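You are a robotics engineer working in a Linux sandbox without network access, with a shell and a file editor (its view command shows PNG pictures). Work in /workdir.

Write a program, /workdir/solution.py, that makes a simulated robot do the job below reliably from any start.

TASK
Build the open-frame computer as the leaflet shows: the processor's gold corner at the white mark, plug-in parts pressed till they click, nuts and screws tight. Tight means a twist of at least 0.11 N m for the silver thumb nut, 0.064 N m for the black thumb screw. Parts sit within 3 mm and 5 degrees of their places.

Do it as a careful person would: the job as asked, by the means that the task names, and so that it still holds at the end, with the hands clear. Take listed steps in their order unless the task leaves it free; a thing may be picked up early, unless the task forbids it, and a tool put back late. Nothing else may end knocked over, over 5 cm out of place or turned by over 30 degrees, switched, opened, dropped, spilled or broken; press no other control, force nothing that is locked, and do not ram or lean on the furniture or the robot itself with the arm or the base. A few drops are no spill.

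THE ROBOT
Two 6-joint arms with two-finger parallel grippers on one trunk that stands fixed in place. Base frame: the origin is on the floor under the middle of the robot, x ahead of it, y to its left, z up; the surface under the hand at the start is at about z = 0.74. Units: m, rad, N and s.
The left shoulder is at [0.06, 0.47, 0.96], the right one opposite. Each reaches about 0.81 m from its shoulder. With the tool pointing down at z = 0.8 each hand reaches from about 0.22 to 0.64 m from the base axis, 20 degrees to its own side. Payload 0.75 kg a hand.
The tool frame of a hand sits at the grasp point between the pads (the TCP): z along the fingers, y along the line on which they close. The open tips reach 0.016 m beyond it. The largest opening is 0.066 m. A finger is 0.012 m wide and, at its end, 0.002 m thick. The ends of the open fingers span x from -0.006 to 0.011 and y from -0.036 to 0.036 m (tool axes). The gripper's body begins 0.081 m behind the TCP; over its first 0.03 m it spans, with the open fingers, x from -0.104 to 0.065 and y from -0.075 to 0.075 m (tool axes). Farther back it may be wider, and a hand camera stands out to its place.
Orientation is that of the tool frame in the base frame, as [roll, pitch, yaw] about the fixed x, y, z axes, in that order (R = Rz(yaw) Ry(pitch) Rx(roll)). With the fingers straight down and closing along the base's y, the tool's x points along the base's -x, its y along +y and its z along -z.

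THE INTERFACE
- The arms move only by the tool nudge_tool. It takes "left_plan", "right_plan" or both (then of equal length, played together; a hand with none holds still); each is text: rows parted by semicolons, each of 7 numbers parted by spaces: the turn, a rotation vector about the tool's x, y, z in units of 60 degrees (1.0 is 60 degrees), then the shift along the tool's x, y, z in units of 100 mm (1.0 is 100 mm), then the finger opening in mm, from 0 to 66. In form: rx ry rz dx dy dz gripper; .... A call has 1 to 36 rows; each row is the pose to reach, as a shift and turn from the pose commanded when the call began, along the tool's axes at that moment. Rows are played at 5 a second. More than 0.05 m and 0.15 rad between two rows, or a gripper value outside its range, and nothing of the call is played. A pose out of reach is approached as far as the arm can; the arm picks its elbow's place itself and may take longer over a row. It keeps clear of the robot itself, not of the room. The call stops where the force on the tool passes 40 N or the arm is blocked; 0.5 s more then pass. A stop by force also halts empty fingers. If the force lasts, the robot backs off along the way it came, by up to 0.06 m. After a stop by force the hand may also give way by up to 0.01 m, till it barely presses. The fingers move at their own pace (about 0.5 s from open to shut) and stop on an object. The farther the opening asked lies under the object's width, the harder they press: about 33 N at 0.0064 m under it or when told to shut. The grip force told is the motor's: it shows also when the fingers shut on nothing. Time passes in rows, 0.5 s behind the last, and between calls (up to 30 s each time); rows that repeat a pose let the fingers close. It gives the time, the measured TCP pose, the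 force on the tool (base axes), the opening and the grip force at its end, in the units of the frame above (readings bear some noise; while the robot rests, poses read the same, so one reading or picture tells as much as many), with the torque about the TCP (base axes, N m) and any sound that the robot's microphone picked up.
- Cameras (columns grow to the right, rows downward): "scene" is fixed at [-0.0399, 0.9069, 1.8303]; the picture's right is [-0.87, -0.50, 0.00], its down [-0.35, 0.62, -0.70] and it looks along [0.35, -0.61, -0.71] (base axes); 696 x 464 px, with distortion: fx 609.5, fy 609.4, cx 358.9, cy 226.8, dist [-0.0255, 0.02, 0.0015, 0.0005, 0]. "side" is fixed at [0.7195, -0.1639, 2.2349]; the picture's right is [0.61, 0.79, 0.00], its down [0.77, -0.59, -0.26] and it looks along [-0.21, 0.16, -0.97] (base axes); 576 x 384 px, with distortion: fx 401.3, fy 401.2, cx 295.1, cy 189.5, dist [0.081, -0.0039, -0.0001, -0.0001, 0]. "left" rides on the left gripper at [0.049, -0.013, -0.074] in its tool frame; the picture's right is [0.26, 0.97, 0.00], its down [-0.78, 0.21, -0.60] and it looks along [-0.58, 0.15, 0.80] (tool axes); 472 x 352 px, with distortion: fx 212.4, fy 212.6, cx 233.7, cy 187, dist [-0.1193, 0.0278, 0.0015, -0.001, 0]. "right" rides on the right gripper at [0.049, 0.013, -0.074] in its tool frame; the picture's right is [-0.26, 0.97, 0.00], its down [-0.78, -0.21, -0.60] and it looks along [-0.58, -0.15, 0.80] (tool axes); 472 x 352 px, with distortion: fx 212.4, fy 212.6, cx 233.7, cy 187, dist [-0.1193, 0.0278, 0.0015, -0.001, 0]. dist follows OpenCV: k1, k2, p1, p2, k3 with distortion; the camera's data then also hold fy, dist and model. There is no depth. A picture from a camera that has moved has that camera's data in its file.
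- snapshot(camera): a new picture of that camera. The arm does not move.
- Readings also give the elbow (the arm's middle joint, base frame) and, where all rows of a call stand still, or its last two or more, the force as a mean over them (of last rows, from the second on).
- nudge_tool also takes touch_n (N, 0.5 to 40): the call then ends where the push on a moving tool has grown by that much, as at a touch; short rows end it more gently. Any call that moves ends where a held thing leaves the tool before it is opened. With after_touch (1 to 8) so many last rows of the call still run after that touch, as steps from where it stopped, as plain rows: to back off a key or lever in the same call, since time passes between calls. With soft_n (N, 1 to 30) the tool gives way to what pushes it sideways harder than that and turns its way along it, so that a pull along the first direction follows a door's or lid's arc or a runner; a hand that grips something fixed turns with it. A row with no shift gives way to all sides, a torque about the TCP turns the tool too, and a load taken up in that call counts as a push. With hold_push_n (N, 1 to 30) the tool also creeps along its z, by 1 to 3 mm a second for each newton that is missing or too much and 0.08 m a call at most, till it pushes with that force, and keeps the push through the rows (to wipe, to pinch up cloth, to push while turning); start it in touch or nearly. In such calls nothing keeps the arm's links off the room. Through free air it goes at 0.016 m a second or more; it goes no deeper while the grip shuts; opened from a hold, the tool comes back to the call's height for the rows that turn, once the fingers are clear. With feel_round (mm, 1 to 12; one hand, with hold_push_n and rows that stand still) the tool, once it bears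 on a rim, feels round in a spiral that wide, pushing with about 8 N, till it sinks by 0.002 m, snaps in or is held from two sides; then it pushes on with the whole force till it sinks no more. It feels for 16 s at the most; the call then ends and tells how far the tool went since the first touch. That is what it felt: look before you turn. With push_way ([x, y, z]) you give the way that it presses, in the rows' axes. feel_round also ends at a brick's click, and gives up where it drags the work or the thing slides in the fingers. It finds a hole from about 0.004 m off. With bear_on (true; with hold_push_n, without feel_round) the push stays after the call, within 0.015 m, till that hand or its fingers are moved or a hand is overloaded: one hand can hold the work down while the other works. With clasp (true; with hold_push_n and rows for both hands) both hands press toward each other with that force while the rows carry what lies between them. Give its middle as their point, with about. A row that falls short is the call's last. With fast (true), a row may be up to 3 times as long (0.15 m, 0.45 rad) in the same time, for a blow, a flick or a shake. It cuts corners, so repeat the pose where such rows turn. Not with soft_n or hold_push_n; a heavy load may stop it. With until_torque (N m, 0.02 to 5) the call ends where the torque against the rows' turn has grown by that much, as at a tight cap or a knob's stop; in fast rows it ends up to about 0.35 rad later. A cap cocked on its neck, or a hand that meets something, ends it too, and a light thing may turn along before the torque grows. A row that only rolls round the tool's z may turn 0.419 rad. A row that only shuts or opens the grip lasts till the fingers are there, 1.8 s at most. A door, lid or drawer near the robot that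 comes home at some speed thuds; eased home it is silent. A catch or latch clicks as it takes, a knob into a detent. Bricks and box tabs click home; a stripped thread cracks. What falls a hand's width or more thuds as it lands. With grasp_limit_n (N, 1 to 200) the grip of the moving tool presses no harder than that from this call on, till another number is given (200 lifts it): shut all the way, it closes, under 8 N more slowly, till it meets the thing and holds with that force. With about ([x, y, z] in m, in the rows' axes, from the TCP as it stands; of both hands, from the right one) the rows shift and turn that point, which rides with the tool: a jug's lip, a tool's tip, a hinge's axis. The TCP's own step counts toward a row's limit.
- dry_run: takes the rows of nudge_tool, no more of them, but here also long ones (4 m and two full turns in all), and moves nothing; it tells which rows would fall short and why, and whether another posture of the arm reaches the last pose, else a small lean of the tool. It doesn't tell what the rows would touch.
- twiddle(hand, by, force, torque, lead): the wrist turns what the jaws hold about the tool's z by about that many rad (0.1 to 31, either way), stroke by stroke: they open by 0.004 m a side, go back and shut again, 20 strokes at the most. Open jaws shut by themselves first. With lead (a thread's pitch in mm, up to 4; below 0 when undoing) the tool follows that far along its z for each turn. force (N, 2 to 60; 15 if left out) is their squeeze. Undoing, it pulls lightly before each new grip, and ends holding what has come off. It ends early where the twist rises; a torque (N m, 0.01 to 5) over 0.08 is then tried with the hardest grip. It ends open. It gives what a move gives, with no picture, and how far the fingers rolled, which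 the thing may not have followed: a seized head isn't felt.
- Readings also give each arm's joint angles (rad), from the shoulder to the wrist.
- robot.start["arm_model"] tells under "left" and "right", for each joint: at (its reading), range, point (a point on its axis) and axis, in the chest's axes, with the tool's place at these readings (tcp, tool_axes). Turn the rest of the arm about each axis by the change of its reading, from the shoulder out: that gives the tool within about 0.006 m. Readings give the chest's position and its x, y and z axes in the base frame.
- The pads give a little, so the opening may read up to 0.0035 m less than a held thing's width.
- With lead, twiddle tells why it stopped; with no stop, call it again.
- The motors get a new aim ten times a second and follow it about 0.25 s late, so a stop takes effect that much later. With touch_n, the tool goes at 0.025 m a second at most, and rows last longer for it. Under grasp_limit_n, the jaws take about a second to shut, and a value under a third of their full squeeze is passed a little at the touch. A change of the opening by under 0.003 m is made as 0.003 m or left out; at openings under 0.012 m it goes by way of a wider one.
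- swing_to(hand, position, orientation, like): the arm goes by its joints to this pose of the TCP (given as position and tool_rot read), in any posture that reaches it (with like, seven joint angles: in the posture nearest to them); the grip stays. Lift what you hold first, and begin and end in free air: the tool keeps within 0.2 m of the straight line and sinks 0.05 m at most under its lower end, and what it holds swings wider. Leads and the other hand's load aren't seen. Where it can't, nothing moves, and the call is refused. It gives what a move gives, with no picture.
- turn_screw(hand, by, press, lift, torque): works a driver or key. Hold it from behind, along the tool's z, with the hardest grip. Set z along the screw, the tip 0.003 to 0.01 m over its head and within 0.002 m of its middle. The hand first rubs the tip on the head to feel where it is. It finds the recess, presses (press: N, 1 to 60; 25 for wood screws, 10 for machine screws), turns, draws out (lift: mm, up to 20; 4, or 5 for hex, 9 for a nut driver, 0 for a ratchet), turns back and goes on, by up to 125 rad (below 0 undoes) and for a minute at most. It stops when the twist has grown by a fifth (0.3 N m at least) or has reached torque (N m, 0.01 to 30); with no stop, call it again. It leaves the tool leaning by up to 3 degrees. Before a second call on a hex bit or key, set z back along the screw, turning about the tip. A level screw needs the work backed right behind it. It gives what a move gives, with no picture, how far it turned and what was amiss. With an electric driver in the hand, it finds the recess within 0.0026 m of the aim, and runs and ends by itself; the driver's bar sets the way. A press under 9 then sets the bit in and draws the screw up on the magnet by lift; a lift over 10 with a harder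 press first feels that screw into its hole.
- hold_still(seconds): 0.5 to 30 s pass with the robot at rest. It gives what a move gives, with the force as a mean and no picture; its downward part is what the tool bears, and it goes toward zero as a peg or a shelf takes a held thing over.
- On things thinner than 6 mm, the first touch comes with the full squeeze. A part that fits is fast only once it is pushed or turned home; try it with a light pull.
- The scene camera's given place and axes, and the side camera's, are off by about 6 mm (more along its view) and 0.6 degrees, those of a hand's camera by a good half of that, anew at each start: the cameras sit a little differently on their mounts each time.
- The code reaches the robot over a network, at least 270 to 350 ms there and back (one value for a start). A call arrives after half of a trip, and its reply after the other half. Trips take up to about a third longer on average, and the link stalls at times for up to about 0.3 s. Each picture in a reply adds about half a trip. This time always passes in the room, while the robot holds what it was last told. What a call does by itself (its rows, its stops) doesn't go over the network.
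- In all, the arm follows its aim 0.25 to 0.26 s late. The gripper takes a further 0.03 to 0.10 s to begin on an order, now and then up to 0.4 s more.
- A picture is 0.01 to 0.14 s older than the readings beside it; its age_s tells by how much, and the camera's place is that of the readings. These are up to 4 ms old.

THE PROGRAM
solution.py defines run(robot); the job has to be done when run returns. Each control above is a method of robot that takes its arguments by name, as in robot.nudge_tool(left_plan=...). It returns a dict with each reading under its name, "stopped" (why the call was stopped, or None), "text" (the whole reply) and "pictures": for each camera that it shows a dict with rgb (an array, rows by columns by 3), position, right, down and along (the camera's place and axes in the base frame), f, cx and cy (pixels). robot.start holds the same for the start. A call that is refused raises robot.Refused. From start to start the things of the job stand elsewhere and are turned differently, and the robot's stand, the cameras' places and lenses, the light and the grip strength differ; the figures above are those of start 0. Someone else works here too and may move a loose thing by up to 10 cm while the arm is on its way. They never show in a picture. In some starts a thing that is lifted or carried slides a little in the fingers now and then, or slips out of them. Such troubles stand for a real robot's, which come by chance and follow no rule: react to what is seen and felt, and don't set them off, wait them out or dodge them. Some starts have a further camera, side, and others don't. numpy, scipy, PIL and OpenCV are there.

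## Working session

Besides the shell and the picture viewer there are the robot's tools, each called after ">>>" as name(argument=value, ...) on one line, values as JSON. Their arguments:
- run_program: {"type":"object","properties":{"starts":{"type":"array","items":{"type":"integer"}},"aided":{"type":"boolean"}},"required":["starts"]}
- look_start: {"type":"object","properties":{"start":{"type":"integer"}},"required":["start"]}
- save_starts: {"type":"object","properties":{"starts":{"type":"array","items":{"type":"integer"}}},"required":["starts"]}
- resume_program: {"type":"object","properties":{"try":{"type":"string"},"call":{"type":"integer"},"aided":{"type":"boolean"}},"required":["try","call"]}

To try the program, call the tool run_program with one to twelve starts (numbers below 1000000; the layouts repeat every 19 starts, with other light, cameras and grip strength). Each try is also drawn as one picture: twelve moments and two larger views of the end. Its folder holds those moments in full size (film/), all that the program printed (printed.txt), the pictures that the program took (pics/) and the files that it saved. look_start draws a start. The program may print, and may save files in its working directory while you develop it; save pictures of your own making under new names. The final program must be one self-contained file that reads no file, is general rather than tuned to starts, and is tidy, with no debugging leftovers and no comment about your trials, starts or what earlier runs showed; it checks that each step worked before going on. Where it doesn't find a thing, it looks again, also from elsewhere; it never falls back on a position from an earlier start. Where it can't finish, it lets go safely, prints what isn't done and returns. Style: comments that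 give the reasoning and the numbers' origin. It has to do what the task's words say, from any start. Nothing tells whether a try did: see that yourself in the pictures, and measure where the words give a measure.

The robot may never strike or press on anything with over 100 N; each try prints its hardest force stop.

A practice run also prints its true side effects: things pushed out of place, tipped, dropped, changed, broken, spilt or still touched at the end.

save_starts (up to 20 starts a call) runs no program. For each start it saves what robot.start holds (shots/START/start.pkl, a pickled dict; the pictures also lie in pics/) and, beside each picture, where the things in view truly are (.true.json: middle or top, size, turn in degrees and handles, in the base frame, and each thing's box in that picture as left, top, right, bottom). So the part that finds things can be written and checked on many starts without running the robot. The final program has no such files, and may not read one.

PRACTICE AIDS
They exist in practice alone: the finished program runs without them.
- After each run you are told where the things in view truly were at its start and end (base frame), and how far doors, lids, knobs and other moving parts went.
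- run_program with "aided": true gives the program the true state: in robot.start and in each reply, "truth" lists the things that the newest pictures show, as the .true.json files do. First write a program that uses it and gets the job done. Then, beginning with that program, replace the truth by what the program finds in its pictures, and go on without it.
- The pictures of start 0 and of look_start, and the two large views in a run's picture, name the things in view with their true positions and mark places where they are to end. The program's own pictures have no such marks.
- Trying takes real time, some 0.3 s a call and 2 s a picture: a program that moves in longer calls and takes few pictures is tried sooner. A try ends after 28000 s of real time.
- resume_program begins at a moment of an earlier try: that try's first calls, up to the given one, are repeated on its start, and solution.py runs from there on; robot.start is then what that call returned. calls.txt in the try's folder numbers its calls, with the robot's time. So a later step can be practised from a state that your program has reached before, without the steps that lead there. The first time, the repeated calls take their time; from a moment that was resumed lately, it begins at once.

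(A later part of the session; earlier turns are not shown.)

```bash
cd /workdir; cat src/a_geom.py src/b_mat.py src/d_vision.py
```

```text
import itertools

import cv2
import numpy as np
from scipy.ndimage import gaussian_filter1d
from scipy.spatial import ConvexHull
from scipy.spatial.transform import Rotation

MM = 0.001
DEG = np.pi / 180
X, Y, Z = np.eye(3)
RANDOM = np.random.default_rng(0)


# ----------------------------------------------------------------------------------------------
# Poses: 4 x 4 matrices in metres. A small change of a pose is six numbers, a shift and a
# rotation vector, both in the parent's axes and about the pose's own origin.
# ----------------------------------------------------------------------------------------------

def norm(v):
    return float(np.linalg.norm(v))


def unit(v):
    return np.asarray(v, float) / norm(v)


def turn(w):
    return cv2.Rodrigues(np.asarray(w, float))[0]


def turn_of(R):
    return Rotation.from_matrix(R).as_rotvec()


def rx(degrees):
    return turn(X * degrees * DEG)


def ry(degrees):
    return turn(Y * degrees * DEG)


def rz(degrees):
    return turn(Z * degrees * DEG)


def pose(R=np.eye(3), p=(0, 0, 0)):
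    T = np.eye(4)
    T[:3, :3], T[:3, 3] = R, p
    return T


def at(x, y, z, R=np.eye(3)):
    """A pose whose place is given in millimetres."""
    return pose(R, np.array([x, y, z]) * MM)


def inv(T):
    return pose(T[:3, :3].T, -T[:3, :3].T @ T[:3, 3])


def apply(T, points):
    return np.asarray(points) @ T[:3, :3].T + T[:3, 3]


def moved(T, shift):
    return pose(T[:3, :3], T[:3, 3] + shift)


def changed(T, d):
    return pose(turn(d[3:]) @ T[:3, :3], T[:3, 3] + d[:3])


def change(A, B):
    """The change that takes pose A to pose B."""
    return np.r_[B[:3, 3] - A[:3, 3], turn_of(B[:3, :3] @ A[:3, :3].T)]


def lever(r):
    """Carries a small change to a point that lies r away on the same rigid body."""
    A = np.eye(6)
    A[:3, 3:] = [[0, r[2], -r[1]], [-r[2], 0, r[0]], [r[1], -r[0], 0]]
    return A


def both(R):
    return np.kron(np.eye(2), R)


def spread(shift, angle):
    """The covariance of a pose from standard deviations in mm and degrees (one or three each)."""
    return np.diag(np.r_[np.ones(3) * shift * MM, np.ones(3) * angle * DEG] ** 2)


def angle_between(a, b):
    return float(np.arccos(np.clip(unit(a) @ unit(b), -1, 1)))


def aligning(a, b):
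    """The smallest rotation that takes direction a to direction b."""
    return Rotation.align_vectors([b], [a])[0].as_matrix()


# ----------------------------------------------------------------------------------------------
# Shapes: every thing is a list of convex solids, each the hull of its corners (mm) and a material.
# ----------------------------------------------------------------------------------------------

def box(material, x, y, z):
    """Each of x, y, z is a range, or a half width about zero."""
    spans = [(-s, s) if np.isscalar(s) else s for s in (x, y, z)]
    return [(np.array(list(itertools.product(*spans)), float), material)]


def prism(material, outline, span, axis=2):
    """A convex outline in the other two axes, drawn out along one axis."""
    return [(np.array([np.insert(np.array(p, float), axis, h) for h in span for p in outline]), material)]


def rod(material, centre, radius, span, axis=2, end_radius=None, sides=16):
    """A cylinder, or with end_radius a cone."""
    a = (np.arange(sides) + 0.5) * 2 * np.pi / sides
    ring = np.c_[np.cos(a), np.sin(a)] / np.cos(np.pi / sides) ** 0.5
    radii = radius, radius if end_radius is None else end_radius
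    return [(np.vstack([np.insert(ring * r + centre, axis, h, axis=1) for r, h in zip(radii, span)]), material)]


def placed(solids, *shifts):
    return [(points + shift, material) for shift in shifts for points, material in solids]


def mirrored(solids, *axes):
    for axis in axes:
        solids = solids + [(points * np.where(np.arange(3) == axis, -1, 1), m) for points, m in solids]
    return solids


class Shape:
    """Solids prepared for ray casting, distance tests and edge tracking."""

    def __init__(self, solids):
        self.corners = [points * MM for points, _ in solids]
        self.material = np.array([MATERIAL[m] for _, m in solids])
        self.points = np.vstack(self.corners)
        self.low = np.array([c.min(0) for c in self.corners])
        self.high = np.array([c.max(0) for c in self.corners])
        self.centre = (self.low.min(0) + self.high.max(0)) / 2
        self.radius = norm(self.high.max(0) - self.centre)
        planes, edges, skin, first = [], [], [], 0
        for k, corners in enumerate(self.corners):
            hull = ConvexHull(corners)
            eq = hull.equations
            planes.append(eq[np.unique(eq.round(5), axis=0, return_index=True)[1]])
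            for i, j in zip(*np.nonzero(hull.neighbors > np.arange(len(eq))[:, None])):
                other = hull.neighbors[i, j]
                if eq[i, :3] @ eq[other, :3] < 0.9999:
                    edges.append((*(np.delete(hull.simplices[i], j) + first), k, *eq[i, :3], *eq[other, :3]))
            skin += [(*corners[s].ravel(), *e[:3], k) for s, e in zip(hull.simplices, eq)]
            first += len(corners)
        most = max(len(p) for p in planes)
        self.planes = np.array([p[np.arange(most) % len(p)] for p in planes], np.float32)
        self.skin = np.array(skin)
        self.sample_edges(np.array(edges))

    def sample_edges(self, edges, step=1.5 * MM):
        """Points along the edges; the golden-ratio rank thins them evenly at any viewing distance."""
        ends = edges[:, :2].astype(int)
        along = self.points[ends[:, 1]] - self.points[ends[:, 0]]
        length = np.linalg.norm(along, axis=1)
        count = np.clip(np.round(length / step), 1, 200).astype(int)
        e = np.repeat(np.arange(len(edges)), count)
        share = np.concatenate([(np.arange(n) + 0.5) / n for n in count])
        point = self.points[ends[e, 0]] + along[e] * share[:, None]
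        bare = self.distance(point, MM) > -0.05 * MM
        e = e[bare]
        self.edge_ends, self.edge_share, self.edge_point = ends[e], share[bare], point[bare]
        self.edge_step = (along / count[:, None])[e]
        self.edge_faces = edges[e, 3:].reshape(-1, 2, 3)
        self.edge_solid = edges[e, 2].astype(int)
        self.edge_rank = np.arange(len(e)) * 0.618034 % 1

    def surface(self, count):
        """Random points of the outer surface: places, normals, materials and the area each stands for."""
        corners = self.skin[:, :9].reshape(-1, 3, 3)
        area = np.linalg.norm(np.cross(corners[:, 1] - corners[:, 0], corners[:, 2] - corners[:, 0]), axis=1) / 2
        k = np.searchsorted(np.cumsum(area), (np.arange(count) + 0.5) / count * area.sum())
        point = np.einsum('nk,nkd->nd', np.random.default_rng(1).dirichlet(np.ones(3), count), corners[k])
        normal = self.skin[k, 9:12]
        bare = self.distance(point + normal * 0.1 * MM, MM) > 0
        return point[bare], normal[bare], self.material[self.skin[k[bare], 12].astype(int)], area.sum() / count

    def distance(self, points, reach):
        """How far each point is outside the shape (negative inside), up to reach."""
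        result = np.full(len(points), reach)
        close = np.nonzero(((points > self.low.min(0) - reach) & (points < self.high.max(0) + reach)).all(1))[0]
        if len(close):
            p = points[close].astype(np.float32)
            near = np.ones((len(p), len(self.low)), bool)
            for a in range(3):
                near &= (p[:, a, None] > self.low[:, a] - reach) & (p[:, a, None] < self.high[:, a] + reach)
            i, k = np.nonzero(near)
            planes = self.planes[k]
            np.minimum.at(result, close[i], (np.einsum('nfd,nd->nf', planes[..., :3], p[i]) + planes[..., 3]).max(1))
        return result

    def cast(self, eye, rays):
        """First hits of rays from one point: which rays hit, how far along, the solid and the normal."""
        rays = rays.astype(np.float32)
        with np.errstate(divide='ignore', invalid='ignore'):
            enter, leave = np.float32(0), np.float32(np.inf)
            for a in range(3):
                t0, t1 = ((end[:, a] - eye[a]).astype(np.float32) / rays[:, a, None] for end in (self.low, self.high))
                enter, leave = np.maximum(enter, np.minimum(t0, t1)), np.minimum(leave, np.maximum(t0, t1))
            i, k = np.nonzero(enter <= leave)
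            slope = np.einsum('nfd,nd->nf', self.planes[k, :, :3], rays[i])
            t = -(self.planes[..., :3] @ eye + self.planes[..., 3]).astype(np.float32)[k] / slope
        entries = np.where(slope < 0, t, -np.inf)
        enter, leave = entries.max(1), np.where(slope >= 0, t, np.inf).min(1)
        hits = np.nonzero((enter <= leave) & (enter > 0))[0]
        hits = hits[np.lexsort((enter[hits], i[hits]))]
        hits = hits[np.unique(i[hits], return_index=True)[1]]
        return i[hits], enter[hits], k[hits], self.planes[k[hits], entries[hits].argmax(1), :3]


# Materials: the usual colour (sRGB) of a face that looks up, and whether it mirrors its
# surroundings, in which case an edge on it may go from light to dark either way.
MATERIALS = dict(
    unknown=(110, 100, 85, True), hand=(35, 33, 30, False), wood=(185, 150, 90, False),
    mat=(72, 75, 78, False), board=(52, 72, 48, False), metal=(135, 122, 100, True),
    white=(185, 172, 145, False), black=(28, 26, 22, False), grey=(72, 66, 58, False),
    gold=(160, 115, 15, False), blue=(48, 48, 75, False), navy=(12, 35, 78, False),
    red=(135, 15, 8, False), orange=(175, 80, 22, False), teal=(20, 110, 85, False),
    purple=(75, 25, 75, False), copper=(125, 62, 22, False), fins=(70, 62, 50, True),
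    sky=(60, 115, 140, False))
MATERIAL = {name: k for k, name in enumerate(MATERIALS)}
COLOUR = np.array([m[:3] for m in MATERIALS.values()], np.float32)
SHINY = np.array([m[3] for m in MATERIALS.values()])


# ----------------------------------------------------------------------------------------------
# Pictures, and fitting a shape's edges to them.
# ----------------------------------------------------------------------------------------------

def opponent(rgb):
    """Log brightness and two log colour ratios: a change of light only shifts the first."""
    r, g, b = np.moveaxis(np.log(np.asarray(rgb, np.float32) + 12), -1, 0)
    return np.stack([(r + g + b) / 3, 1.2 * (r - g), 0.6 * (r + g) - 1.2 * b], -1)


class View:
    """A picture without its lens distortion. T is the camera's pose, scene the (shape, pose) pairs in it."""

    def __init__(self, picture):
        height, width = picture['rgb'].shape[:2]
        self.f = picture['f']
        # Barrel distortion squeezes the rim, so the straightened picture needs a border.
        border = 48 if picture['dist'][0] < -0.05 else 0
        self.size = np.array([width, height]) + 2 * border
        self.middle = np.array([picture['cx'], picture['cy']]) + border
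        raw = np.array([[self.f, 0, picture['cx']], [0, picture['fy'], picture['cy']], [0, 0, 1]])
        flat = np.array([[self.f, 0, self.middle[0]], [0, self.f, self.middle[1]], [0, 0, 1]])
        u, v = cv2.initUndistortRectifyMap(raw, np.array(picture['dist'], float), None, flat,
                                           tuple(map(int, self.size)), cv2.CV_32FC1)
        self.rgb = cv2.remap(picture['rgb'], u, v, cv2.INTER_CUBIC, borderMode=cv2.BORDER_REPLICATE)
        self.valid = (u > 2) & (v > 2) & (u < width - 3) & (v < height - 3)
        self.image = opponent(self.rgb)
        self.T = pose(Rotation.from_matrix(np.c_[picture['right'], picture['down'], picture['along']]).as_matrix(),
                      picture['position'])
        self.scene = {}

    def project(self, points):
        """Pixels and depths of points given in the base frame."""
        p = (points - self.T[:3, 3]) @ self.T[:3, :3]
        return p[..., :2] / np.maximum(p[..., 2:], 1e-3) * self.f + self.middle, p[..., 2]

    def rays(self, pixels):
        """Directions in the base frame, one unit of depth long."""
        flat = (pixels - self.middle) / self.f
        return np.concatenate([flat, np.ones_like(flat[..., :1])], -1) @ self.T[:3, :3].T

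    def lookup(self, plane, pixels):
        u, v = (np.clip(np.rint(pixels[..., a]), 0, self.size[a] - 1).astype(int) for a in (0, 1))
        return plane[v, u]

    def inside(self, pixels):
        return self.lookup(self.valid, pixels) & (pixels >= 0).all(-1) & (pixels < self.size).all(-1)

    def cast(self, pixels, scene):
        """What the scene shows at these pixels: depth, index of the thing (-1: none), material, normal."""
        rays = self.rays(pixels.reshape(-1, 2))
        lengths = np.linalg.norm(rays, axis=1)
        depth, thing = np.full(len(rays), np.inf), np.full(len(rays), -1)
        material, normal = np.zeros(len(rays), int), np.zeros((len(rays), 3))
        for n, (shape, T) in enumerate(scene.values()):
            to_centre = apply(T, shape.centre) - self.T[:3, 3]
            gap = to_centre @ to_centre - shape.radius ** 2
            near = np.nonzero(rays @ to_centre >= (lengths * np.sqrt(gap) if gap > 0 else -np.inf))[0]
            for part in np.array_split(near, 1 + len(near) // 20000) if len(near) else ():
                i, t, solid, face = shape.cast(apply(inv(T), self.T[:3, 3]), rays[part] @ T[:3, :3])
                front = t < depth[part[i]]
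                i = part[i[front]]
                depth[i], thing[i], material[i] = t[front], n, shape.material[solid[front]]
                normal[i] = face[front] @ T[:3, :3].T
        size = pixels.shape[:-1]
        return depth.reshape(size), thing.reshape(size), material.reshape(size), normal.reshape(*size, 3)


def shaded(material, normal):
    """Expected colours: the light comes from above, so upright faces are about a quarter darker."""
    return COLOUR[material] * (0.75 + 0.25 * normal[..., 2:]).astype(np.float32)


class Edges:
    """The visible edge points of one thing, each with how well the picture fits at offsets across it."""
    HALF, RANGE = 6, 16  # samples on each side: of the expected profile, of the search

    def __init__(self, view, name, T, step, most=700):
        shape = view.scene[name][0]
        scene = {**view.scene, name: (shape, T)}
        self.step = step
        facing = np.einsum('nkd,nd->nk', shape.edge_faces, apply(inv(T), view.T[:3, 3]) - shape.edge_point) > 0
        sharp = (shape.edge_faces[:, 0] * shape.edge_faces[:, 1]).sum(1) < 0.85
        k = np.nonzero(np.where(sharp, facing.any(1), facing[:, 0] != facing[:, 1]))[0]
        points = apply(T, shape.edge_point[k])
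        pixels, depth = view.project(points)
        along = view.project(points + shape.edge_step[k] @ T[:3, :3].T)[0] - pixels
        length = np.linalg.norm(along, axis=1) * (view.inside(pixels) & (depth > 0.02))
        pitch = max(3, 2 * step, length.sum() / (2.5 * most))
        keep = np.nonzero(shape.edge_rank[k] < length / pitch)[0]
        seen = view.cast(pixels[keep], scene)[0] > depth[keep] - 0.7 * MM
        keep = keep[seen]
        along = along[keep] / length[keep, None]
        across = along[:, ::-1] * [1, -1]

        offsets = (np.arange(2 * self.HALF) - self.HALF + 0.5) * step
        far, thing, material, normal = view.cast(pixels[keep, None] + offsets[:, None] * across[:, None], scene)
        own = thing == list(scene).index(name)
        a, b = self.HALF - 1, self.HALF
        same = material[:, a] == material[:, b]
        real = (own[:, a] | own[:, b]) & ~(same & ((normal[:, a] * normal[:, b]).sum(1) > 0.9))
        # Where a hand passes in front, its rough outline could be taken for the thing's.
        real &= ~(~own & (material == MATERIAL['hand']) & (far < depth[keep, None] + 3 * MM)).any(1)
        keep, along, across = keep[real], along[real], across[real]
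        self.index, self.pixels, self.across = k[keep], pixels[keep], across
        self.count = len(keep)
        if self.count == 0:
            return
        self.either_way = (same | SHINY[material[:, a]] | SHINY[material[:, b]])[real]
        self.weight = np.where(self.either_way, 0.5, 1.0)
        self.match(view, along, opponent(shaded(material[real], normal[real])))

        # Pixels across the edge for each metre that the point moves, then for each change of the pose.
        flat = (self.pixels - view.middle) / view.f
        self.pull = np.c_[across, -(across * flat).sum(1)] @ view.T[:3, :3].T * (view.f / depth[keep, None])
        self.J = np.c_[self.pull, np.cross(points[keep] - T[:3, 3], self.pull)]

    def match(self, view, along, expected):
        """Correlates the expected change of colour across each edge with the picture's, at every offset."""
        step, reach = self.step, self.HALF + self.RANGE
        offsets = (np.arange(2 * reach) - reach + 0.5) * step
        line = self.pixels[:, None] + offsets[:, None] * self.across[:, None]
        image = cv2.GaussianBlur(view.image, (0, 0), max(0.5, 0.8 * step))
        profile = sum(cv2.remap(image, (line + along[:, None] * s * max(1, step)).astype(np.float32), None,
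                                cv2.INTER_LINEAR, borderMode=cv2.BORDER_REPLICATE) for s in (-1, 0, 1)) / 3
        slope = np.lib.stride_tricks.sliding_window_view(np.diff(profile, axis=1), 2 * self.HALF - 1, axis=1)
        taps = np.arange(2 * self.HALF - 1) - self.HALF + 1
        window, blur = np.exp(-taps ** 2 / 32), max(1, 0.95 / step)
        wanted = gaussian_filter1d(np.diff(expected, axis=1), blur, axis=1, mode='constant')
        bump = np.exp(-taps ** 2 / (2 * blur ** 2))
        # A contrast of about 0.12 in log units is where an edge begins to stand out of the grain.
        energy = np.sqrt(np.einsum('nsct,t->ns', slope ** 2, window) + 0.12 ** 2 / (3.5 * blur))
        signed = np.einsum('nsct,ntc->ns', slope, wanted * window[:, None])
        signed /= np.sqrt(np.einsum('ntc,t->n', wanted ** 2, window) + 1e-6)[:, None]
        plain = np.linalg.norm(slope @ (bump * window), axis=2) / np.sqrt(bump ** 2 @ window)
        self.fit = np.clip(np.where(self.either_way[:, None], plain, signed) / energy, 0, 1) ** 3

        # The nearest peak of the fit for each offset, to a fraction of a sample.
        f, grid = self.fit, np.arange(2 * self.RANGE + 1)
        left, mid, right = f[:, :-2], f[:, 1:-1], f[:, 2:]
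        top = (mid >= left) & (mid > right) & (mid > 0.1)
        self.peak_at = (grid[1:-1] - self.RANGE + 0.5 * (right - left) / (2 * mid - left - right + 1e-6)) * step
        self.peak = mid * top

    def score(self, changes):
        """The summed fit after each of many changes of the pose."""
        k = np.rint(changes @ self.J.T / self.step).astype(int) + self.RANGE
        inside = (k >= 0) & (k <= 2 * self.RANGE)
        return np.where(inside, self.fit[np.arange(self.count), np.clip(k, 0, 2 * self.RANGE)], 0.1) @ self.weight

    def targets(self, offsets, width):
        """For points at these offsets: the offset of the edge that each belongs to, and how sure that is."""
        vote = self.peak * np.exp(-0.5 * np.minimum(((self.peak_at - offsets[:, None]) / width) ** 2, 60))
        best = (np.arange(self.count), vote.argmax(1))
        return self.peak_at[best], vote[best] * self.weight


class Fit:
    """The pose of one thing in one view, from a guess T with covariance cov."""
    # Neighbouring edge points err alike, so each counts as if it were good to only this many pixels.
    PIXEL = 1.6

    def __init__(self, view, name, T, cov):
        self.T, self.info, self.quality, self.count = T, np.zeros((6, 6)), 0.0, 0
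        prior = np.linalg.inv(cov)
        edges = Edges(view, name, T, 1.0, 300)
        if edges.count < 8:
            return
        doubt = np.sqrt(np.einsum('ni,ij,nj->n', edges.J, cov, edges.J).mean())
        steps = [s for s, least in ((3.0, 14), (2.0, 6), (1.0, 1.5)) if doubt > least] + [0.7, 0.5]
        for step in steps:
            edges = Edges(view, name, self.T, step, 400 if step >= 1 else 700)
            if edges.count < 8:
                self.T, self.info = T, np.zeros((6, 6))
                return
            so_far = change(T, self.T)
            starts = self.scatter(edges, prior, so_far) if step >= 1 else [np.zeros(6)]
            results = [self.polish(edges, prior, so_far, d) for d in starts]
            _, d, self.info, sure = max(results, key=lambda r: r[0])
            self.T = changed(self.T, d)
        self.edges, self.sure = edges, sure
        self.count, self.quality = edges.count, sure.sum() / edges.weight.sum()

    @staticmethod
    def scatter(edges, prior, so_far):
        """Random changes within the prior and the edges' search range; the best are starts for polishing."""
        cov = np.linalg.inv(prior + edges.J.T @ edges.J / edges.count / (0.3 * edges.RANGE * edges.step) ** 2)
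        root = np.linalg.cholesky(cov)
        best = np.zeros((1, 6))
        for size in (1.2, 0.5, 0.25):
            tries = np.vstack([best, best[RANDOM.integers(len(best), size=700)]
                               + RANDOM.normal(size=(700, 6)) @ root.T * size])
            merit = edges.score(tries) - np.einsum('ni,ij,nj->n', tries + so_far, prior, tries + so_far)
            best = tries[np.argsort(-merit)[:12]]
        return [np.zeros(6), *best[:9:3]]

    def polish(self, edges, prior, so_far, d):
        for width in np.array([2.5, 2, 1.6, 1.4, 1.2, 1.2]) * max(edges.step, 0.7):
            target, sure = edges.targets(edges.J @ d, width)
            weighted = edges.J.T * sure / (self.PIXEL * max(edges.step, 1)) ** 2
            info = weighted @ edges.J
            d = np.linalg.solve(info + prior, weighted @ target - prior @ so_far)
        return sure.sum() - (d + so_far) @ prior @ (d + so_far), d, info, sure
```

```bash
cd /workdir; for f in dev/m/*.txt; do echo "== $f"; cat $f; done; cat dev/kin.py dev/arm0.py dev/ident.py dev/util.py dev/crop.py dev/build.py
```

```text
== dev/m/cooler.txt
(box('fins', CX, CY, (FB, CT - 1.5)) + box('grey', CX, CY, (CT - 1.5, CT)) + box('metal', CX, CY, (FB - 1, FB))
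 + box('copper', ~16.5, ~16.7, (0, ~11.8))
 + placed(mirrored(rod('copper', (0, PY), 3, (CT, 122), sides=12) + rod('copper', (0, PY), 2.8, (PZ, FB - 1), sides=8)
    + prism('copper', [(14, 12), (~15.1, ~10.5), (PY + 2.8, PZ), (PY - 2.8, PZ + 2)], 2.8 * np.array([-1, 1]), axis=0), 1), (-PX, 0, 0), (0, 0, 0), (PX, 0, 0))
 + mirrored(box('black', (GX, ~-12.1), (GY, ~48.9), (GB, GT)) + box('black', (GX, ~-21.5), (~35.8, GY), (GB, GB + 3)) + box('black', (GX, GX + 2), (~38.7, GY), (GB + 3, GT)), 1))
#
CX, CY, CT, FB = ~21.6, ~45.3, ~119.8, ~34.6
PX, PY, PZ = ~10.7, ~25.7, ~22.6
GX, GY, GB, GT = ~-50.4, ~46.1, ~27.5, ~62.9
== dev/m/fan.txt
ring('white', ~43.1, 46, 12.5) + rod('white', (0, 46), ~16.9, (~-11.3, 12.5), axis=0) + rod('sky', (0, 46), 42, (~-6.2, ~2.5), axis=0) + placed(rod('black', (0, 0), ~1.8, (-12.6, 12.6), axis=0, sides=8), *[(0, j * H, 46 + k * H) for j in (-1, 1) for k in (-1, 1)])
#
H = ~41.0
def ring(m, r, a, t, n=24):
    w = np.arange(n + 1) * 2 * np.pi / n
    d = np.c_[np.cos(w), np.sin(w)]
    inner, outer = d * r + (0, a), d / np.abs(d).max(1, keepdims=True) * a + (0, a)
    return sum((prism(m, [*inner[k:k + 2], *outer[k:k + 2]], (-t, t), axis=0) for k in range(n)), [])
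== dev/m/finger.txt
mirrored(placed([(np.array([(-1.1, 0, 16), (9.3, 0, 16), (-1.1, 0.2, 16), (9.3, 0.2, 16), (-22.9, 6, -45), (26.5, 6, -45), (20.6, 28.7, -45), (-19, 28.7, -45)]), 'hand')]
 + rod('hand', (16.7, -51.4), 11.5, (6.1, 24.7), axis=1) + box('hand', (-23, 22), (6.5, 25), (-72, -45)), (0, W / 2, 0)), 1)
#
== dev/m/frame.txt
(box('metal', (~-78.9, ~183.0), (~-139.8, ~184.4), (0, ~8.8))
 + box('board', (~-69.2, ~173.0), (~-101.4, ~141.5), (~10.4, ZB))
 + box('grey', ~23.5, ~23.5, (ZB, ZS)) + box('gold', ~17.8, ~17.9, (ZS, ZS + 0.2))
 + mirrored(box('white', (GI, GO), (GE, GO), (ZS, ZG)) + box('white', (GE, GI), (GI, GO), (ZS, ZG)), 0, 1)
 + mirrored(rod('metal', (0, SY), ~5.4, (ZB, ~23.6)) + rod('metal', (0, SY), ~1.9, (23, ~36.7), sides=12), 1)
 + prism('white', [(-39, 39), (~-21.1, 39), (-39, ~21.1)], (ZB, ZB + 0.2))
 + placed(rod('white', (~-43.9, ~30.0), ~2.8, (ZB, ~23.8), sides=12) + box('grey', (~-62.7, ~-52.7), (~25.0, ~35.1), (ZB, ~23.8)), *[(0, -CP * k, 0) for k in range(7)])
 + placed(box('blue', ~11.1, ~39.6, (ZB, ~21.3)) + mirrored(box('black', MO, (MI, ~43.3), (ZB, MZ)) + mirrored(box('black', (~11.2, MO), (~30.0, MI), (ZB, MZ)), 0), 1), (~52.9, 0, 0))
 + placed(mirrored(box('white', (PI, PO), PL, (ZB, PZ)), 0) + mirrored(box('white', PI, (PL - PE, PL), (ZB, PZ)), 1) + box('grey', PI, PL - PE, (ZB, ZB + 2)), (90, ~-8.0, 0))
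 + placed(mirrored(box('white', (PI, PO), PS, (ZB, PZ)), 0) + mirrored(box('white', PI, (PS - PE, PS), (ZB, PZ)), 1) + box('grey', PI, PS - PE, (ZB, ZB + 2)), (~152.9, ~-39.8, 0))
 + placed(mirrored(box('white', ~69.8, (DI, ~4.5), (ZB, ~24.7)), 1) + box('grey', 68, DI, (ZB, ZB + 2)) + mirrored(box('white', (~67.2, ~69.8), ~1.2, (ZB, ~33.9)), 0), (DX, ~92.2, 0), (DX, ~118.2, 0))
 + box('metal', (~114.6, ~155.1), (~85.2, ~125.2), (ZB, ~23.3))
 + box('metal', (~-62.0, ~44.9), (~-102.7, ~-81.6), (ZB, ~45.6))
 + placed(mirrored(box('black', KL, (KI, KO), (9, KZ)), 1) + mirrored(box('black', (KL - 3.5, KL), KI, (9, KZ)), 0), (~115.0, ~166.1, 0))
 + box('metal', (~67.0, ~182.9), (~-128.5, ~-106.7), (~111.3, 123)) + placed(box('metal', ~5.7, ~6.5, (9, 111.3)), (~74.0, RY, 0), (~176.8, RY, 0))
 + placed(rod('black', (0, ~-116.6), ~2.0, (123, 123.1), sides=12), (~97.9, 0, 0), (~160.3, 0, 0))
 + placed(rod('white', (0, 0), ~3.4, (ZB, ~19.2), sides=12), (~-62.7, ~-69.9, 0), (~70.0, ~-69.7, 0), (~166.7, ~-69.7, 0), (~69.6, ~135.1, 0), (~-62.9, ~134.9, 0), (~166.7, ~135.4, 0)))
#ZB=~18.7;ZS=~21.2;GI=~20.7;GO=~23.6;GE=~11.7;ZG=~24.0;SY=44;CP=13;MI=~41.2;MO=~14.4;MZ=~24.7;PI=~2.8;PO=~4.3;PL=~48.0;PS=~16.1;PE=~2.0;PZ=~25.8;DI=~2.0;DX=~5.0;KL=~39.9;KI=~4.7;KO=~8.4;KZ=~29.4;RY=~-117.6
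== dev/m/gpu.txt
(tab(TH) + box('orange', (~-2.3, -0.8), (~-90.6, ~75.0), (~16.3, ~105.1)) + box('black', 0.8, (TH + TY, GE), (GZ, 106)) + box('orange', (0.8, GF), (~-94.8, GE), (~12.6, ~106.0)) + box('gold', 0.85, CL, (0, GZ))
  + rod('grey', (FY, FZ), ~39.9, (30, GF + 0.1), axis=0, sides=24) + rod('orange', (FY, FZ), ~15.6, (30, GF + 0.3), axis=0))
#
def tab(y): return placed(box('metal', (TX0, TX1), (~-9.8, TY), (104.5, 106)) + rod('black', (8.0, 0), 2.7, (104.4, 106.1), sides=12) + box('metal', (TX0, TX1), (TY, TY + 1), (~7.7, 106)), (0, y, 0))
TX0, TX1, TY, TH = ~-1.9, ~19.0, ~13.3, ~-110.0
GE, GF, GZ, CL, FY, FZ = ~75.5, ~33.9, ~8.6, ~45.5, ~-1.2, ~59.6
== dev/m/ltray.txt
TRAY + placed(CPU, (-115, 55, 14)) + placed(SHIELD, (-55, 55, 6)) + placed(RAM, (-50, -40, 6), (-50, -88, 6)) + placed(DISK, (100, -75, 6)) + (placed(COOLER, (114.5, 50, 6)) if MODE == 0 else placed(FAN, (10, 50, 6)))
#
def fence(m, x, y, w, z): return mirrored(box(m, (x, x + w), y + w, z), 0) + mirrored(box(m, x, (y, y + w), z), 1)
MODE = globals().get('MODE', 0)
TRAY = (box('mat', 150, 115, (0, 6)) + placed(fence('mat', ~13.8, ~47.6, ~2.2, (6, ~17.2)), (10, 50, 0))
  + placed(fence('mat', ~37.5, ~5.5, ~0.9, (6, ~26.4)), (100, -75, 0)) + placed(fence('mat', ~68.8, ~1.8, ~1.8, (6, ~15.2)), (-50, -40, 0), (-50, -88, 0))
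  + placed(fence('mat', ~17.0, ~19.3, ~1.4, (6, ~13.5)), (114.5, 50, 0)) + placed(box('mat', 12, 12, (6, 14)), (-115, 55, 0)))
L, C = ~17.1, ~6.2
CPU = box('board', 20, 20, (0, ~2.5)) + prism('metal', [(L, L), (L, -L), (-L, -L), (-L, L - C), (-L + C, L)], (2, 5)) + prism('gold', [(-19.7, 19.7), (-19.7, ~9.0), (~-9.0, 19.7)], (1, 2.1))
FB = ~5.1
SHIELD = box('gold', 11, 40, (0, FB)) + placed(box('gold', ~1.4, 40, (FB, 13)), *[(k * ~5.0, 0, 0) for k in (-2, -1, 0, 1, 2)])
RL, RT = ~62.2, ~39.8
RAM = box('board', 66.6, 0.8, (0, ~35.7)) + box('navy', RL, ~3.2, (~8.4, RT)) + box('white', ~50.6, ~3.2, (RT, RT + 0.2))
DISK = box('purple', 35, 3.5, (0, 100)) + box('white', ~27.6, 3.6, (~37.2, ~88.5))
COOLER = box('fins', 22, 46, (34, 119)) + box('grey', 22, 46, (119, 120.5)) + box('copper', 17, 17, (0, 12)) + mirrored(box('black', (-51, -12), (46.5, 49.5), (28, 63)), 1)
FAN = box('white', 12.5, 46, (0, 92))
== dev/m/rtray.txt
TRAY + placed(RED, (-50, 45, 14)) + placed(SOUND, (SX, SY, 7)) + placed(GPU, (GX, GY, 7))
#
SX, SY, GX, GY = ~20.1, ~-8.2, ~90.6, ~23.9
TRAY = (box('mat', 150, 115, (0, 6)) + placed(box('mat', ~11.8, ~34.8, (6, ~16.6)), (~-115.8, ~-54.7, 0)) + placed(rod('mat', (0, 0), ~1.6, (6, ~13.7), sides=8), (-120, 85, 0), (-120, 35, 0))
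  + placed(box('mat', (~-7.3, ~-4.7), ~6.3, (6, PZ)) + box('mat', (~11.3, ~13.6), 5, (6, PZ)), (SX, ~-59.8, 0), (SX, ~25.5, 0))
  + placed(box('mat', (~-7.1, ~-5.4), ~6.3, (6, PZ)) + box('mat', (~33.5, ~38.2), 5, (6, PZ)), (GX, ~-56.9, 0), (GX, ~82.8, 0))) if (PZ := ~43.3) else 0
W1 = ~18.0
RED = mirrored(box('red', (W1, 27), 55, (0, 6)), 0) + mirrored(box('red', W1, (W1, 55), (0, 6)) + rod('black', (0, ~43.6), ~1.8, (5, 6.1), sides=12), 1)
def tab(y): return placed(box('metal', (TX0, TX1), (~-11.2, TY), (~106.4, 106)) + rod('black', (~8.0, 0), ~2.7, (104.4, 106.1), sides=12) + box('metal', (TX0, TX1), (TY, TY + 1), (~8.0, 106)), (0, y, 0))
TX0, TX1, TY = ~-1.8, ~18.4, ~11.5
SB, ST, SE = ~16.9, ~81.2, ~48.0
SOUND = tab(-76.8) + box('teal', (~-2.1, -0.8), (-64, SE), (SB, ST)) + box('black', 0.8, (-65, SE), (~9.7, ST)) + box('teal', (0.8, ~12.6), (~-62.6, SE), (SB, ST)) + box('gold', 0.85, (~-14.1, ~10.9), (0, 9))
GB, GT, GE = ~16.6, ~106.7, ~72.8
GPU = (tab(-108.6) + box('orange', (~-2.9, -0.8), (~-91.6, GE), (GB, GT)) + box('black', 0.8, (-97, GE), (~9.8, GT)) + box('orange', (0.8, GF := ~33.2), (~-94.7, GE), (GB, GT)) + box('gold', 0.85, (~-44.3, ~44.3), (0, 9))
  + rod('grey', (FY := ~-6.8, FZ := ~55.4), ~34.9, (30, GF + 0.1), axis=0, sides=24) + rod('orange', (FY, FZ), ~12.7, (30, GF + 0.3), axis=0))
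import numpy as np
from scipy.spatial.transform import Rotation as Rot

def rv(w): return Rot.from_rotvec(w).as_matrix()
def logR(R): return Rot.from_matrix(R).as_rotvec()
def pose(R=None, p=None):
    T = np.eye(4)
    if R is not None: T[:3, :3] = R
    if p is not None: T[:3, 3] = p
    return T
def inv(T): return pose(T[:3, :3].T, -T[:3, :3].T @ T[:3, 3])
def unit(v):
    v = np.asarray(v, float); return v / np.linalg.norm(v)
def Rx(a): c, s = np.cos(a), np.sin(a); return np.array([[1, 0, 0], [0, c, -s], [0, s, c]])
def Ry(a): c, s = np.cos(a), np.sin(a); return np.array([[c, 0, s], [0, 1, 0], [-s, 0, c]])
def Rz(a): c, s = np.cos(a), np.sin(a); return np.array([[c, -s, 0], [s, c, 0], [0, 0, 1]])
def rx(d): return Rx(np.radians(d))
def ry(d): return Ry(np.radians(d))
def rz(d): return Rz(np.radians(d))
DOWN = np.diag([-1., 1, -1])
def wrap(a): return (a + np.pi) % (2 * np.pi) - np.pi
LIM = np.array([[-3.054, 3.054], [-1.815, 1.222], [.035, 3.107], [-3.054, 3.054], [-1.833, 2.199], [-3.054, 3.054]])
UP = np.hypot(.0595, .3); UPA = np.arctan2(.0595, .3)

class Kin:
    def __init__(s, side):
        s.sg = -1. if side == 'left' else 1.
        s.sh = np.array([.06, -.47 * s.sg, .96])
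    def fk(s, q):
        R1 = Rz(s.sg * q[0]); R2 = R1 @ Ry(q[1]); R3 = R2 @ Ry(q[2])
        el = s.sh + R2 @ [.0595, 0, .3]; w = el + R3[:, 2] * .3
        R = R3 @ Rz(s.sg * q[3]) @ Ry(q[4]) @ Rz(s.sg * q[5])
        return pose(R, w + R[:, 2] * .2)
    def ik(s, T, flip=False):
        w = T[:3, 3] - T[:3, 2] * .2 - s.sh
        d = np.linalg.norm(w)
        c = (d * d - UP * UP - .09) / (2 * UP * .3)
        if abs(c) > 1: return None
        b = np.arccos(c); q0 = np.arctan2(w[1], w[0])
        a = np.arctan2(np.hypot(w[0], w[1]), w[2]) - np.arctan2(.3 * np.sin(b), UP + .3 * c)
        q1, q2 = a - UPA, b + UPA
        M = (Rz(q0) @ Ry(q1 + q2)).T @ T[:3, :3]
        q4 = np.arccos(np.clip(M[2, 2], -1, 1)); q3 = np.arctan2(M[1, 2], M[0, 2]); q5 = np.arctan2(M[2, 1], -M[2, 0])
        if flip: q3, q4, q5 = wrap(q3 + np.pi), -q4, wrap(q5 + np.pi)
        return np.array([s.sg * q0, q1, q2, s.sg * q3, q4, s.sg * q5])
    def margin(s, T):
        q = s.ik(T)
        if q is None: return -1
        return min((q - LIM[:, 0]).min(), (LIM[:, 1] - q).min(), q[2] - UPA - .25, q[4] - .2)
def read_pose(o, side): return pose(Rot.from_euler('xyz', o[side + '_tool_rot']).as_matrix(), o[side + '_position'])
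def cam_pose(p): return pose(Rot.from_matrix(np.c_[p['right'], p['down'], p['along']]).as_matrix(), p['position'])
import pickle, time
LOG = []
class Arm:
    def __init__(s, robot, side):
        s.r, s.side, s.k = robot, side, Kin(side)
        s.o = robot.start
        s.T = read_pose(robot.start, side); s.cmd = s.T.copy(); s.g = robot.start[side + '_width'] * 1000
        sg = s.k.sg
        s.X = pose(Rot.from_matrix(np.c_[[-.26 * sg, .97, 0], [-.78, -.21 * sg, -.6], [-.58, -.15 * sg, .8]]).as_matrix(), [.049, .013 * sg, -.074])
    def take(s, o):
        s.o = o; s.T = read_pose(o, s.side)
    def go(s, T, g=None, step=.045, hold=0, verbose=True, **kw):
        g = s.g if g is None else g
        D = inv(s.cmd) @ T; d = D[:3, 3]; w = logR(D[:3, :3])
        n = int(max(1, np.ceil(np.linalg.norm(d) / step), np.ceil(np.linalg.norm(w) / .14)))
        rows = ['%.5f %.5f %.5f %.5f %.5f %.5f %.1f' % (*(w * k / n / (np.pi / 3)), *(d * k / n * 10), min(66, g)) for k in list(range(1, n + 1)) + [n] * hold]
        o = s.r.nudge_tool(**{s.side + '_plan': ';'.join(rows)}, **kw)
        s.take(o); s.cmd, s.g = T.copy(), g
        E = inv(T) @ s.T
        if verbose: print(s.side, 't', o['t'], 'cmd', T[:3, 3].round(4), 'err mm', ((s.T - T)[:3, 3] * 1000).round(1), 'deg', np.degrees(logR(E[:3, :3])).round(2), 'F', o[s.side + '_contact_force'], 'w', o[s.side + '_width'], o['stopped'] or '', extra(o))
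        if o['stopped'] or np.linalg.norm(E[:3, 3]) > .02: s.cmd = s.T.copy()
        return o
    def snap(s, tag=''):
        o = s.r.snapshot(camera=s.side); p = o['pictures'][s.side]
        LOG.append(dict(tag=tag, side=s.side, pic=p, T=s.T.copy(), cmd=s.cmd.copy(), q=np.array(s.o[s.side + '_joint angles'])[[0, 1, 3, 4, 5, 6]], w=s.o[s.side + '_width'], truth=o.get('truth')))
        return p
    def look_pose(s, target, dist, az, el, aim=(0, -.35), rolls=(0, 30, -30, 60, -60, 90, -90, 130, -130, 180)):
        """camera at dist from target, seen from azimuth az / elevation el; the target shows at aim (normalised image coordinates)"""
        d = -np.array([np.cos(np.radians(el)) * np.cos(np.radians(az)), np.cos(np.radians(el)) * np.sin(np.radians(az)), np.sin(np.radians(el))])
        c = np.array(target) - d * dist
        a = s.X[:3, :3] @ unit([aim[0], aim[1], 1]); best = None
        for roll in range(0, 360, 10):
            R0 = Rot.align_vectors([d], [a])[0].as_matrix(); R = rv(d * np.radians(roll)) @ R0
            T = pose(R, c - R @ s.X[:3, 3]); m = s.k.margin(T)
            if m < .05: continue
            q = s.k.ik(T)
            tips = [T[:3, 3] + R @ v for v in ([0, .04, .016], [0, -.04, .016], [-.104, 0, -.081], [.065, 0, -.081], [0, .075, -.081], [0, -.075, -.081])]
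            sc = min(t[2] for t in tips) - .02 * abs(q[3]) - .01 * abs(q[5])
            if best is None or sc > best[0]: best = (sc, T, min(t[2] for t in tips))
        return best
def extra(o):
    known = ('t:', 'left_', 'right_', 'chest', 'left joints allow', 'right joints allow')
    return [l for l in o['text'].split('\n') if not l.startswith(known)] or ''
def save_log(name='log.pkl'): pickle.dump(LOG, open(name, 'wb'))
import sys; sys.path.insert(0,'/workdir/dev')
from util import *
from scipy.optimize import least_squares
np.set_printoptions(precision=2,suppress=True,linewidth=200)
def axes(side,q):
    k=Kin(side); sg=k.sg
    R1=Rz(sg*q[0]); R2=R1@Ry(q[1]); R3=R2@Ry(q[2]); el=k.sh+R2@[.0595,0,.3]; w=el+R3[:,2]*.3
    R4=R3@Rz(sg*q[3]); R5=R4@Ry(q[4])
    return np.array([k.sh,k.sh,el,w,w,w]),np.array([[0,0,sg],R1[:,1],R1[:,1],sg*R3[:,2],R4[:,1],sg*R5[:,2]])
def jac(side,q):
    P,A=axes(side,q); return np.vstack([np.cross(A,Kin(side).fk(q)[:3,3]-P).T,A.T])
def grav(side,q):
    P,A=axes(side,q); T=Kin(side).fk(q)
    ms=[(.8,(P[1]+P[2])/2,1),(.7,(P[2]+P[3])/2,2),(.7,T[:3,3]+T[:3,:3]@[-.01,0,-.11],5)]
    return np.array([sum(m*np.cross(c-P[j],[0,0,-9.81])@A[j] for m,c,k in ms if k>=j) for j in range(6)])
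def read_pose(o, side): return pose(Rot.from_euler('xyz', o[side + '_tool_rot']).as_matrix(), o[side + '_position'])
import sys,pickle,numpy as np,cv2
sys.path.insert(0,'/workdir/dev')
from kin import *
from sheet import sheet
np.set_printoptions(precision=3,suppress=True,linewidth=170)
def cam_pose(p): return pose(Rot.from_matrix(np.c_[p['right'], p['down'], p['along']]).as_matrix(), p['position'])
def proj(pic,Tc,P):
    X=(np.asarray(P,float)-Tc[:3,3])@Tc[:3,:3]
    z=np.maximum(X[...,2],1e-6); x=X[...,0]/z;y=X[...,1]/z
    k1,k2,p1,p2,k3=pic['dist']; r2=np.minimum(x*x+y*y,4); d=1+k1*r2+k2*r2*r2
    return np.stack([pic['f']*(x*d+2*p1*x*y+p2*(r2+2*x*x))+pic['cx'],pic['fy']*(y*d+p1*(r2+2*y*y)+2*p2*x*y)+pic['cy']],-1)
def ortho(pic,Tc,O,U,V,ur,vr,sc,grid=10,gam=1.3):
    """plane through O (m); U to the right, V up; ranges in mm; sc px/mm"""
    u=np.arange(ur[0],ur[1],1/sc); v=np.arange(vr[1],vr[0],-1/sc)
    P=np.array(O)+(u[None,:,None]*np.array(U)+v[:,None,None]*np.array(V))/1000
    m=proj(pic,Tc,P).astype(np.float32)
    im=cv2.remap(pic['rgb'],m[...,0],m[...,1],cv2.INTER_CUBIC)
    im=(255*(im/255.)**(1/gam)).astype(np.uint8)
    for a in range(int(np.ceil(ur[0]/grid)*grid),int(ur[1]),grid):
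        for b in range(int(np.ceil(vr[0]/grid)*grid),int(vr[1]),grid):
            x=int((a-ur[0])*sc);y=int((vr[1]-b)*sc); cv2.circle(im,(x,y),1,(255,0,255) if (a%(5*grid) or b%(5*grid)) else (0,255,255),-1)
        if a%(2*grid)==0: cv2.putText(im,str(a),(int((a-ur[0])*sc)-10,12),0,.4,(255,255,0),1)
    for b in range(int(np.ceil(vr[0]/grid)*grid),int(vr[1]),grid):
        if b%(2*grid)==0: cv2.putText(im,str(b),(0,int((vr[1]-b)*sc)+4),0,.4,(255,255,0),1)
    return im
def save(im,n='/tmp/a.png'): cv2.imwrite(n,im[...,::-1])
def plot(panels,out='/tmp/a.png',W=1500,H=220):
    """panels: list of (title, x, [ys])"""
    M=np.full((H*len(panels),W,3),255,np.uint8); C=[(200,0,0),(0,0,220),(0,150,0),(200,120,0),(150,0,150),(0,150,150)]
    for i,(t,x,ys) in enumerate(panels):
        x=np.array(x,float); lo=min(np.nanmin(y) for y in ys); hi=max(np.nanmax(y) for y in ys)+1e-9
        X=lambda a:int(50+(a-x.min())/(np.ptp(x)+1e-9)*(W-60)); Y=lambda b:int(i*H+H-12-(b-lo)/(hi-lo)*(H-30))
        st=10**np.floor(np.log10((hi-lo)/2)); st*=2 if (hi-lo)/st>10 else 1
        for g in np.arange(np.ceil(lo/st)*st,hi,st): cv2.line(M,(50,Y(g)),(W,Y(g)),(225,225,225)); cv2.putText(M,'%g'%round(g,4),(0,Y(g)+4),0,.4,(0,0,0))
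        for y,c in zip(ys,C):
            P=np.array([(X(a),Y(b)) for a,b in zip(x,y) if np.isfinite(b)],np.int32); cv2.polylines(M,[P],False,c,1,cv2.LINE_AA)
            for p in P: cv2.circle(M,tuple(map(int,p)),2,c,-1)
        cv2.putText(M,t,(60,i*H+14),0,.5,(0,0,0))
    save(M,out)
import sys; sys.path.insert(0,'/workdir/dev')
from util import *
LOGS={}
def log(n):
    import glob
    if n not in LOGS: LOGS[n]=pickle.load(open(glob.glob(f'/workdir/runs/{n}/log.pkl')[0],'rb'))
    return LOGS[n]
def crops(items,box,sc,cols,gain=1.5,out='/tmp/a.png'):
    x0,y0,x1,y1=box
    sheet([log(n)[i]['pic']['rgb'][y0:y1,x0:x1] for n,i in items],[f'{n[4:]} {i}' for n,i in items],out,cols,sc,gain=gain)
"""concatenate the sources into one module"""
import sys,glob,types
def text(files): return ''.join(open(f).read() for f in files)
def load(upto='z'):
    m=types.ModuleType('S'); 
    for f in sorted(glob.glob('/workdir/src/*.py')):
        if f.split('/')[-1][0]<=upto: exec(compile(open(f).read(),f,'exec'),m.__dict__)
    return m
if __name__=='__main__':
    open('/workdir/solution.py','w').write(text(sorted(glob.glob('/workdir/src/*.py'))+sys.argv[1:]))
```

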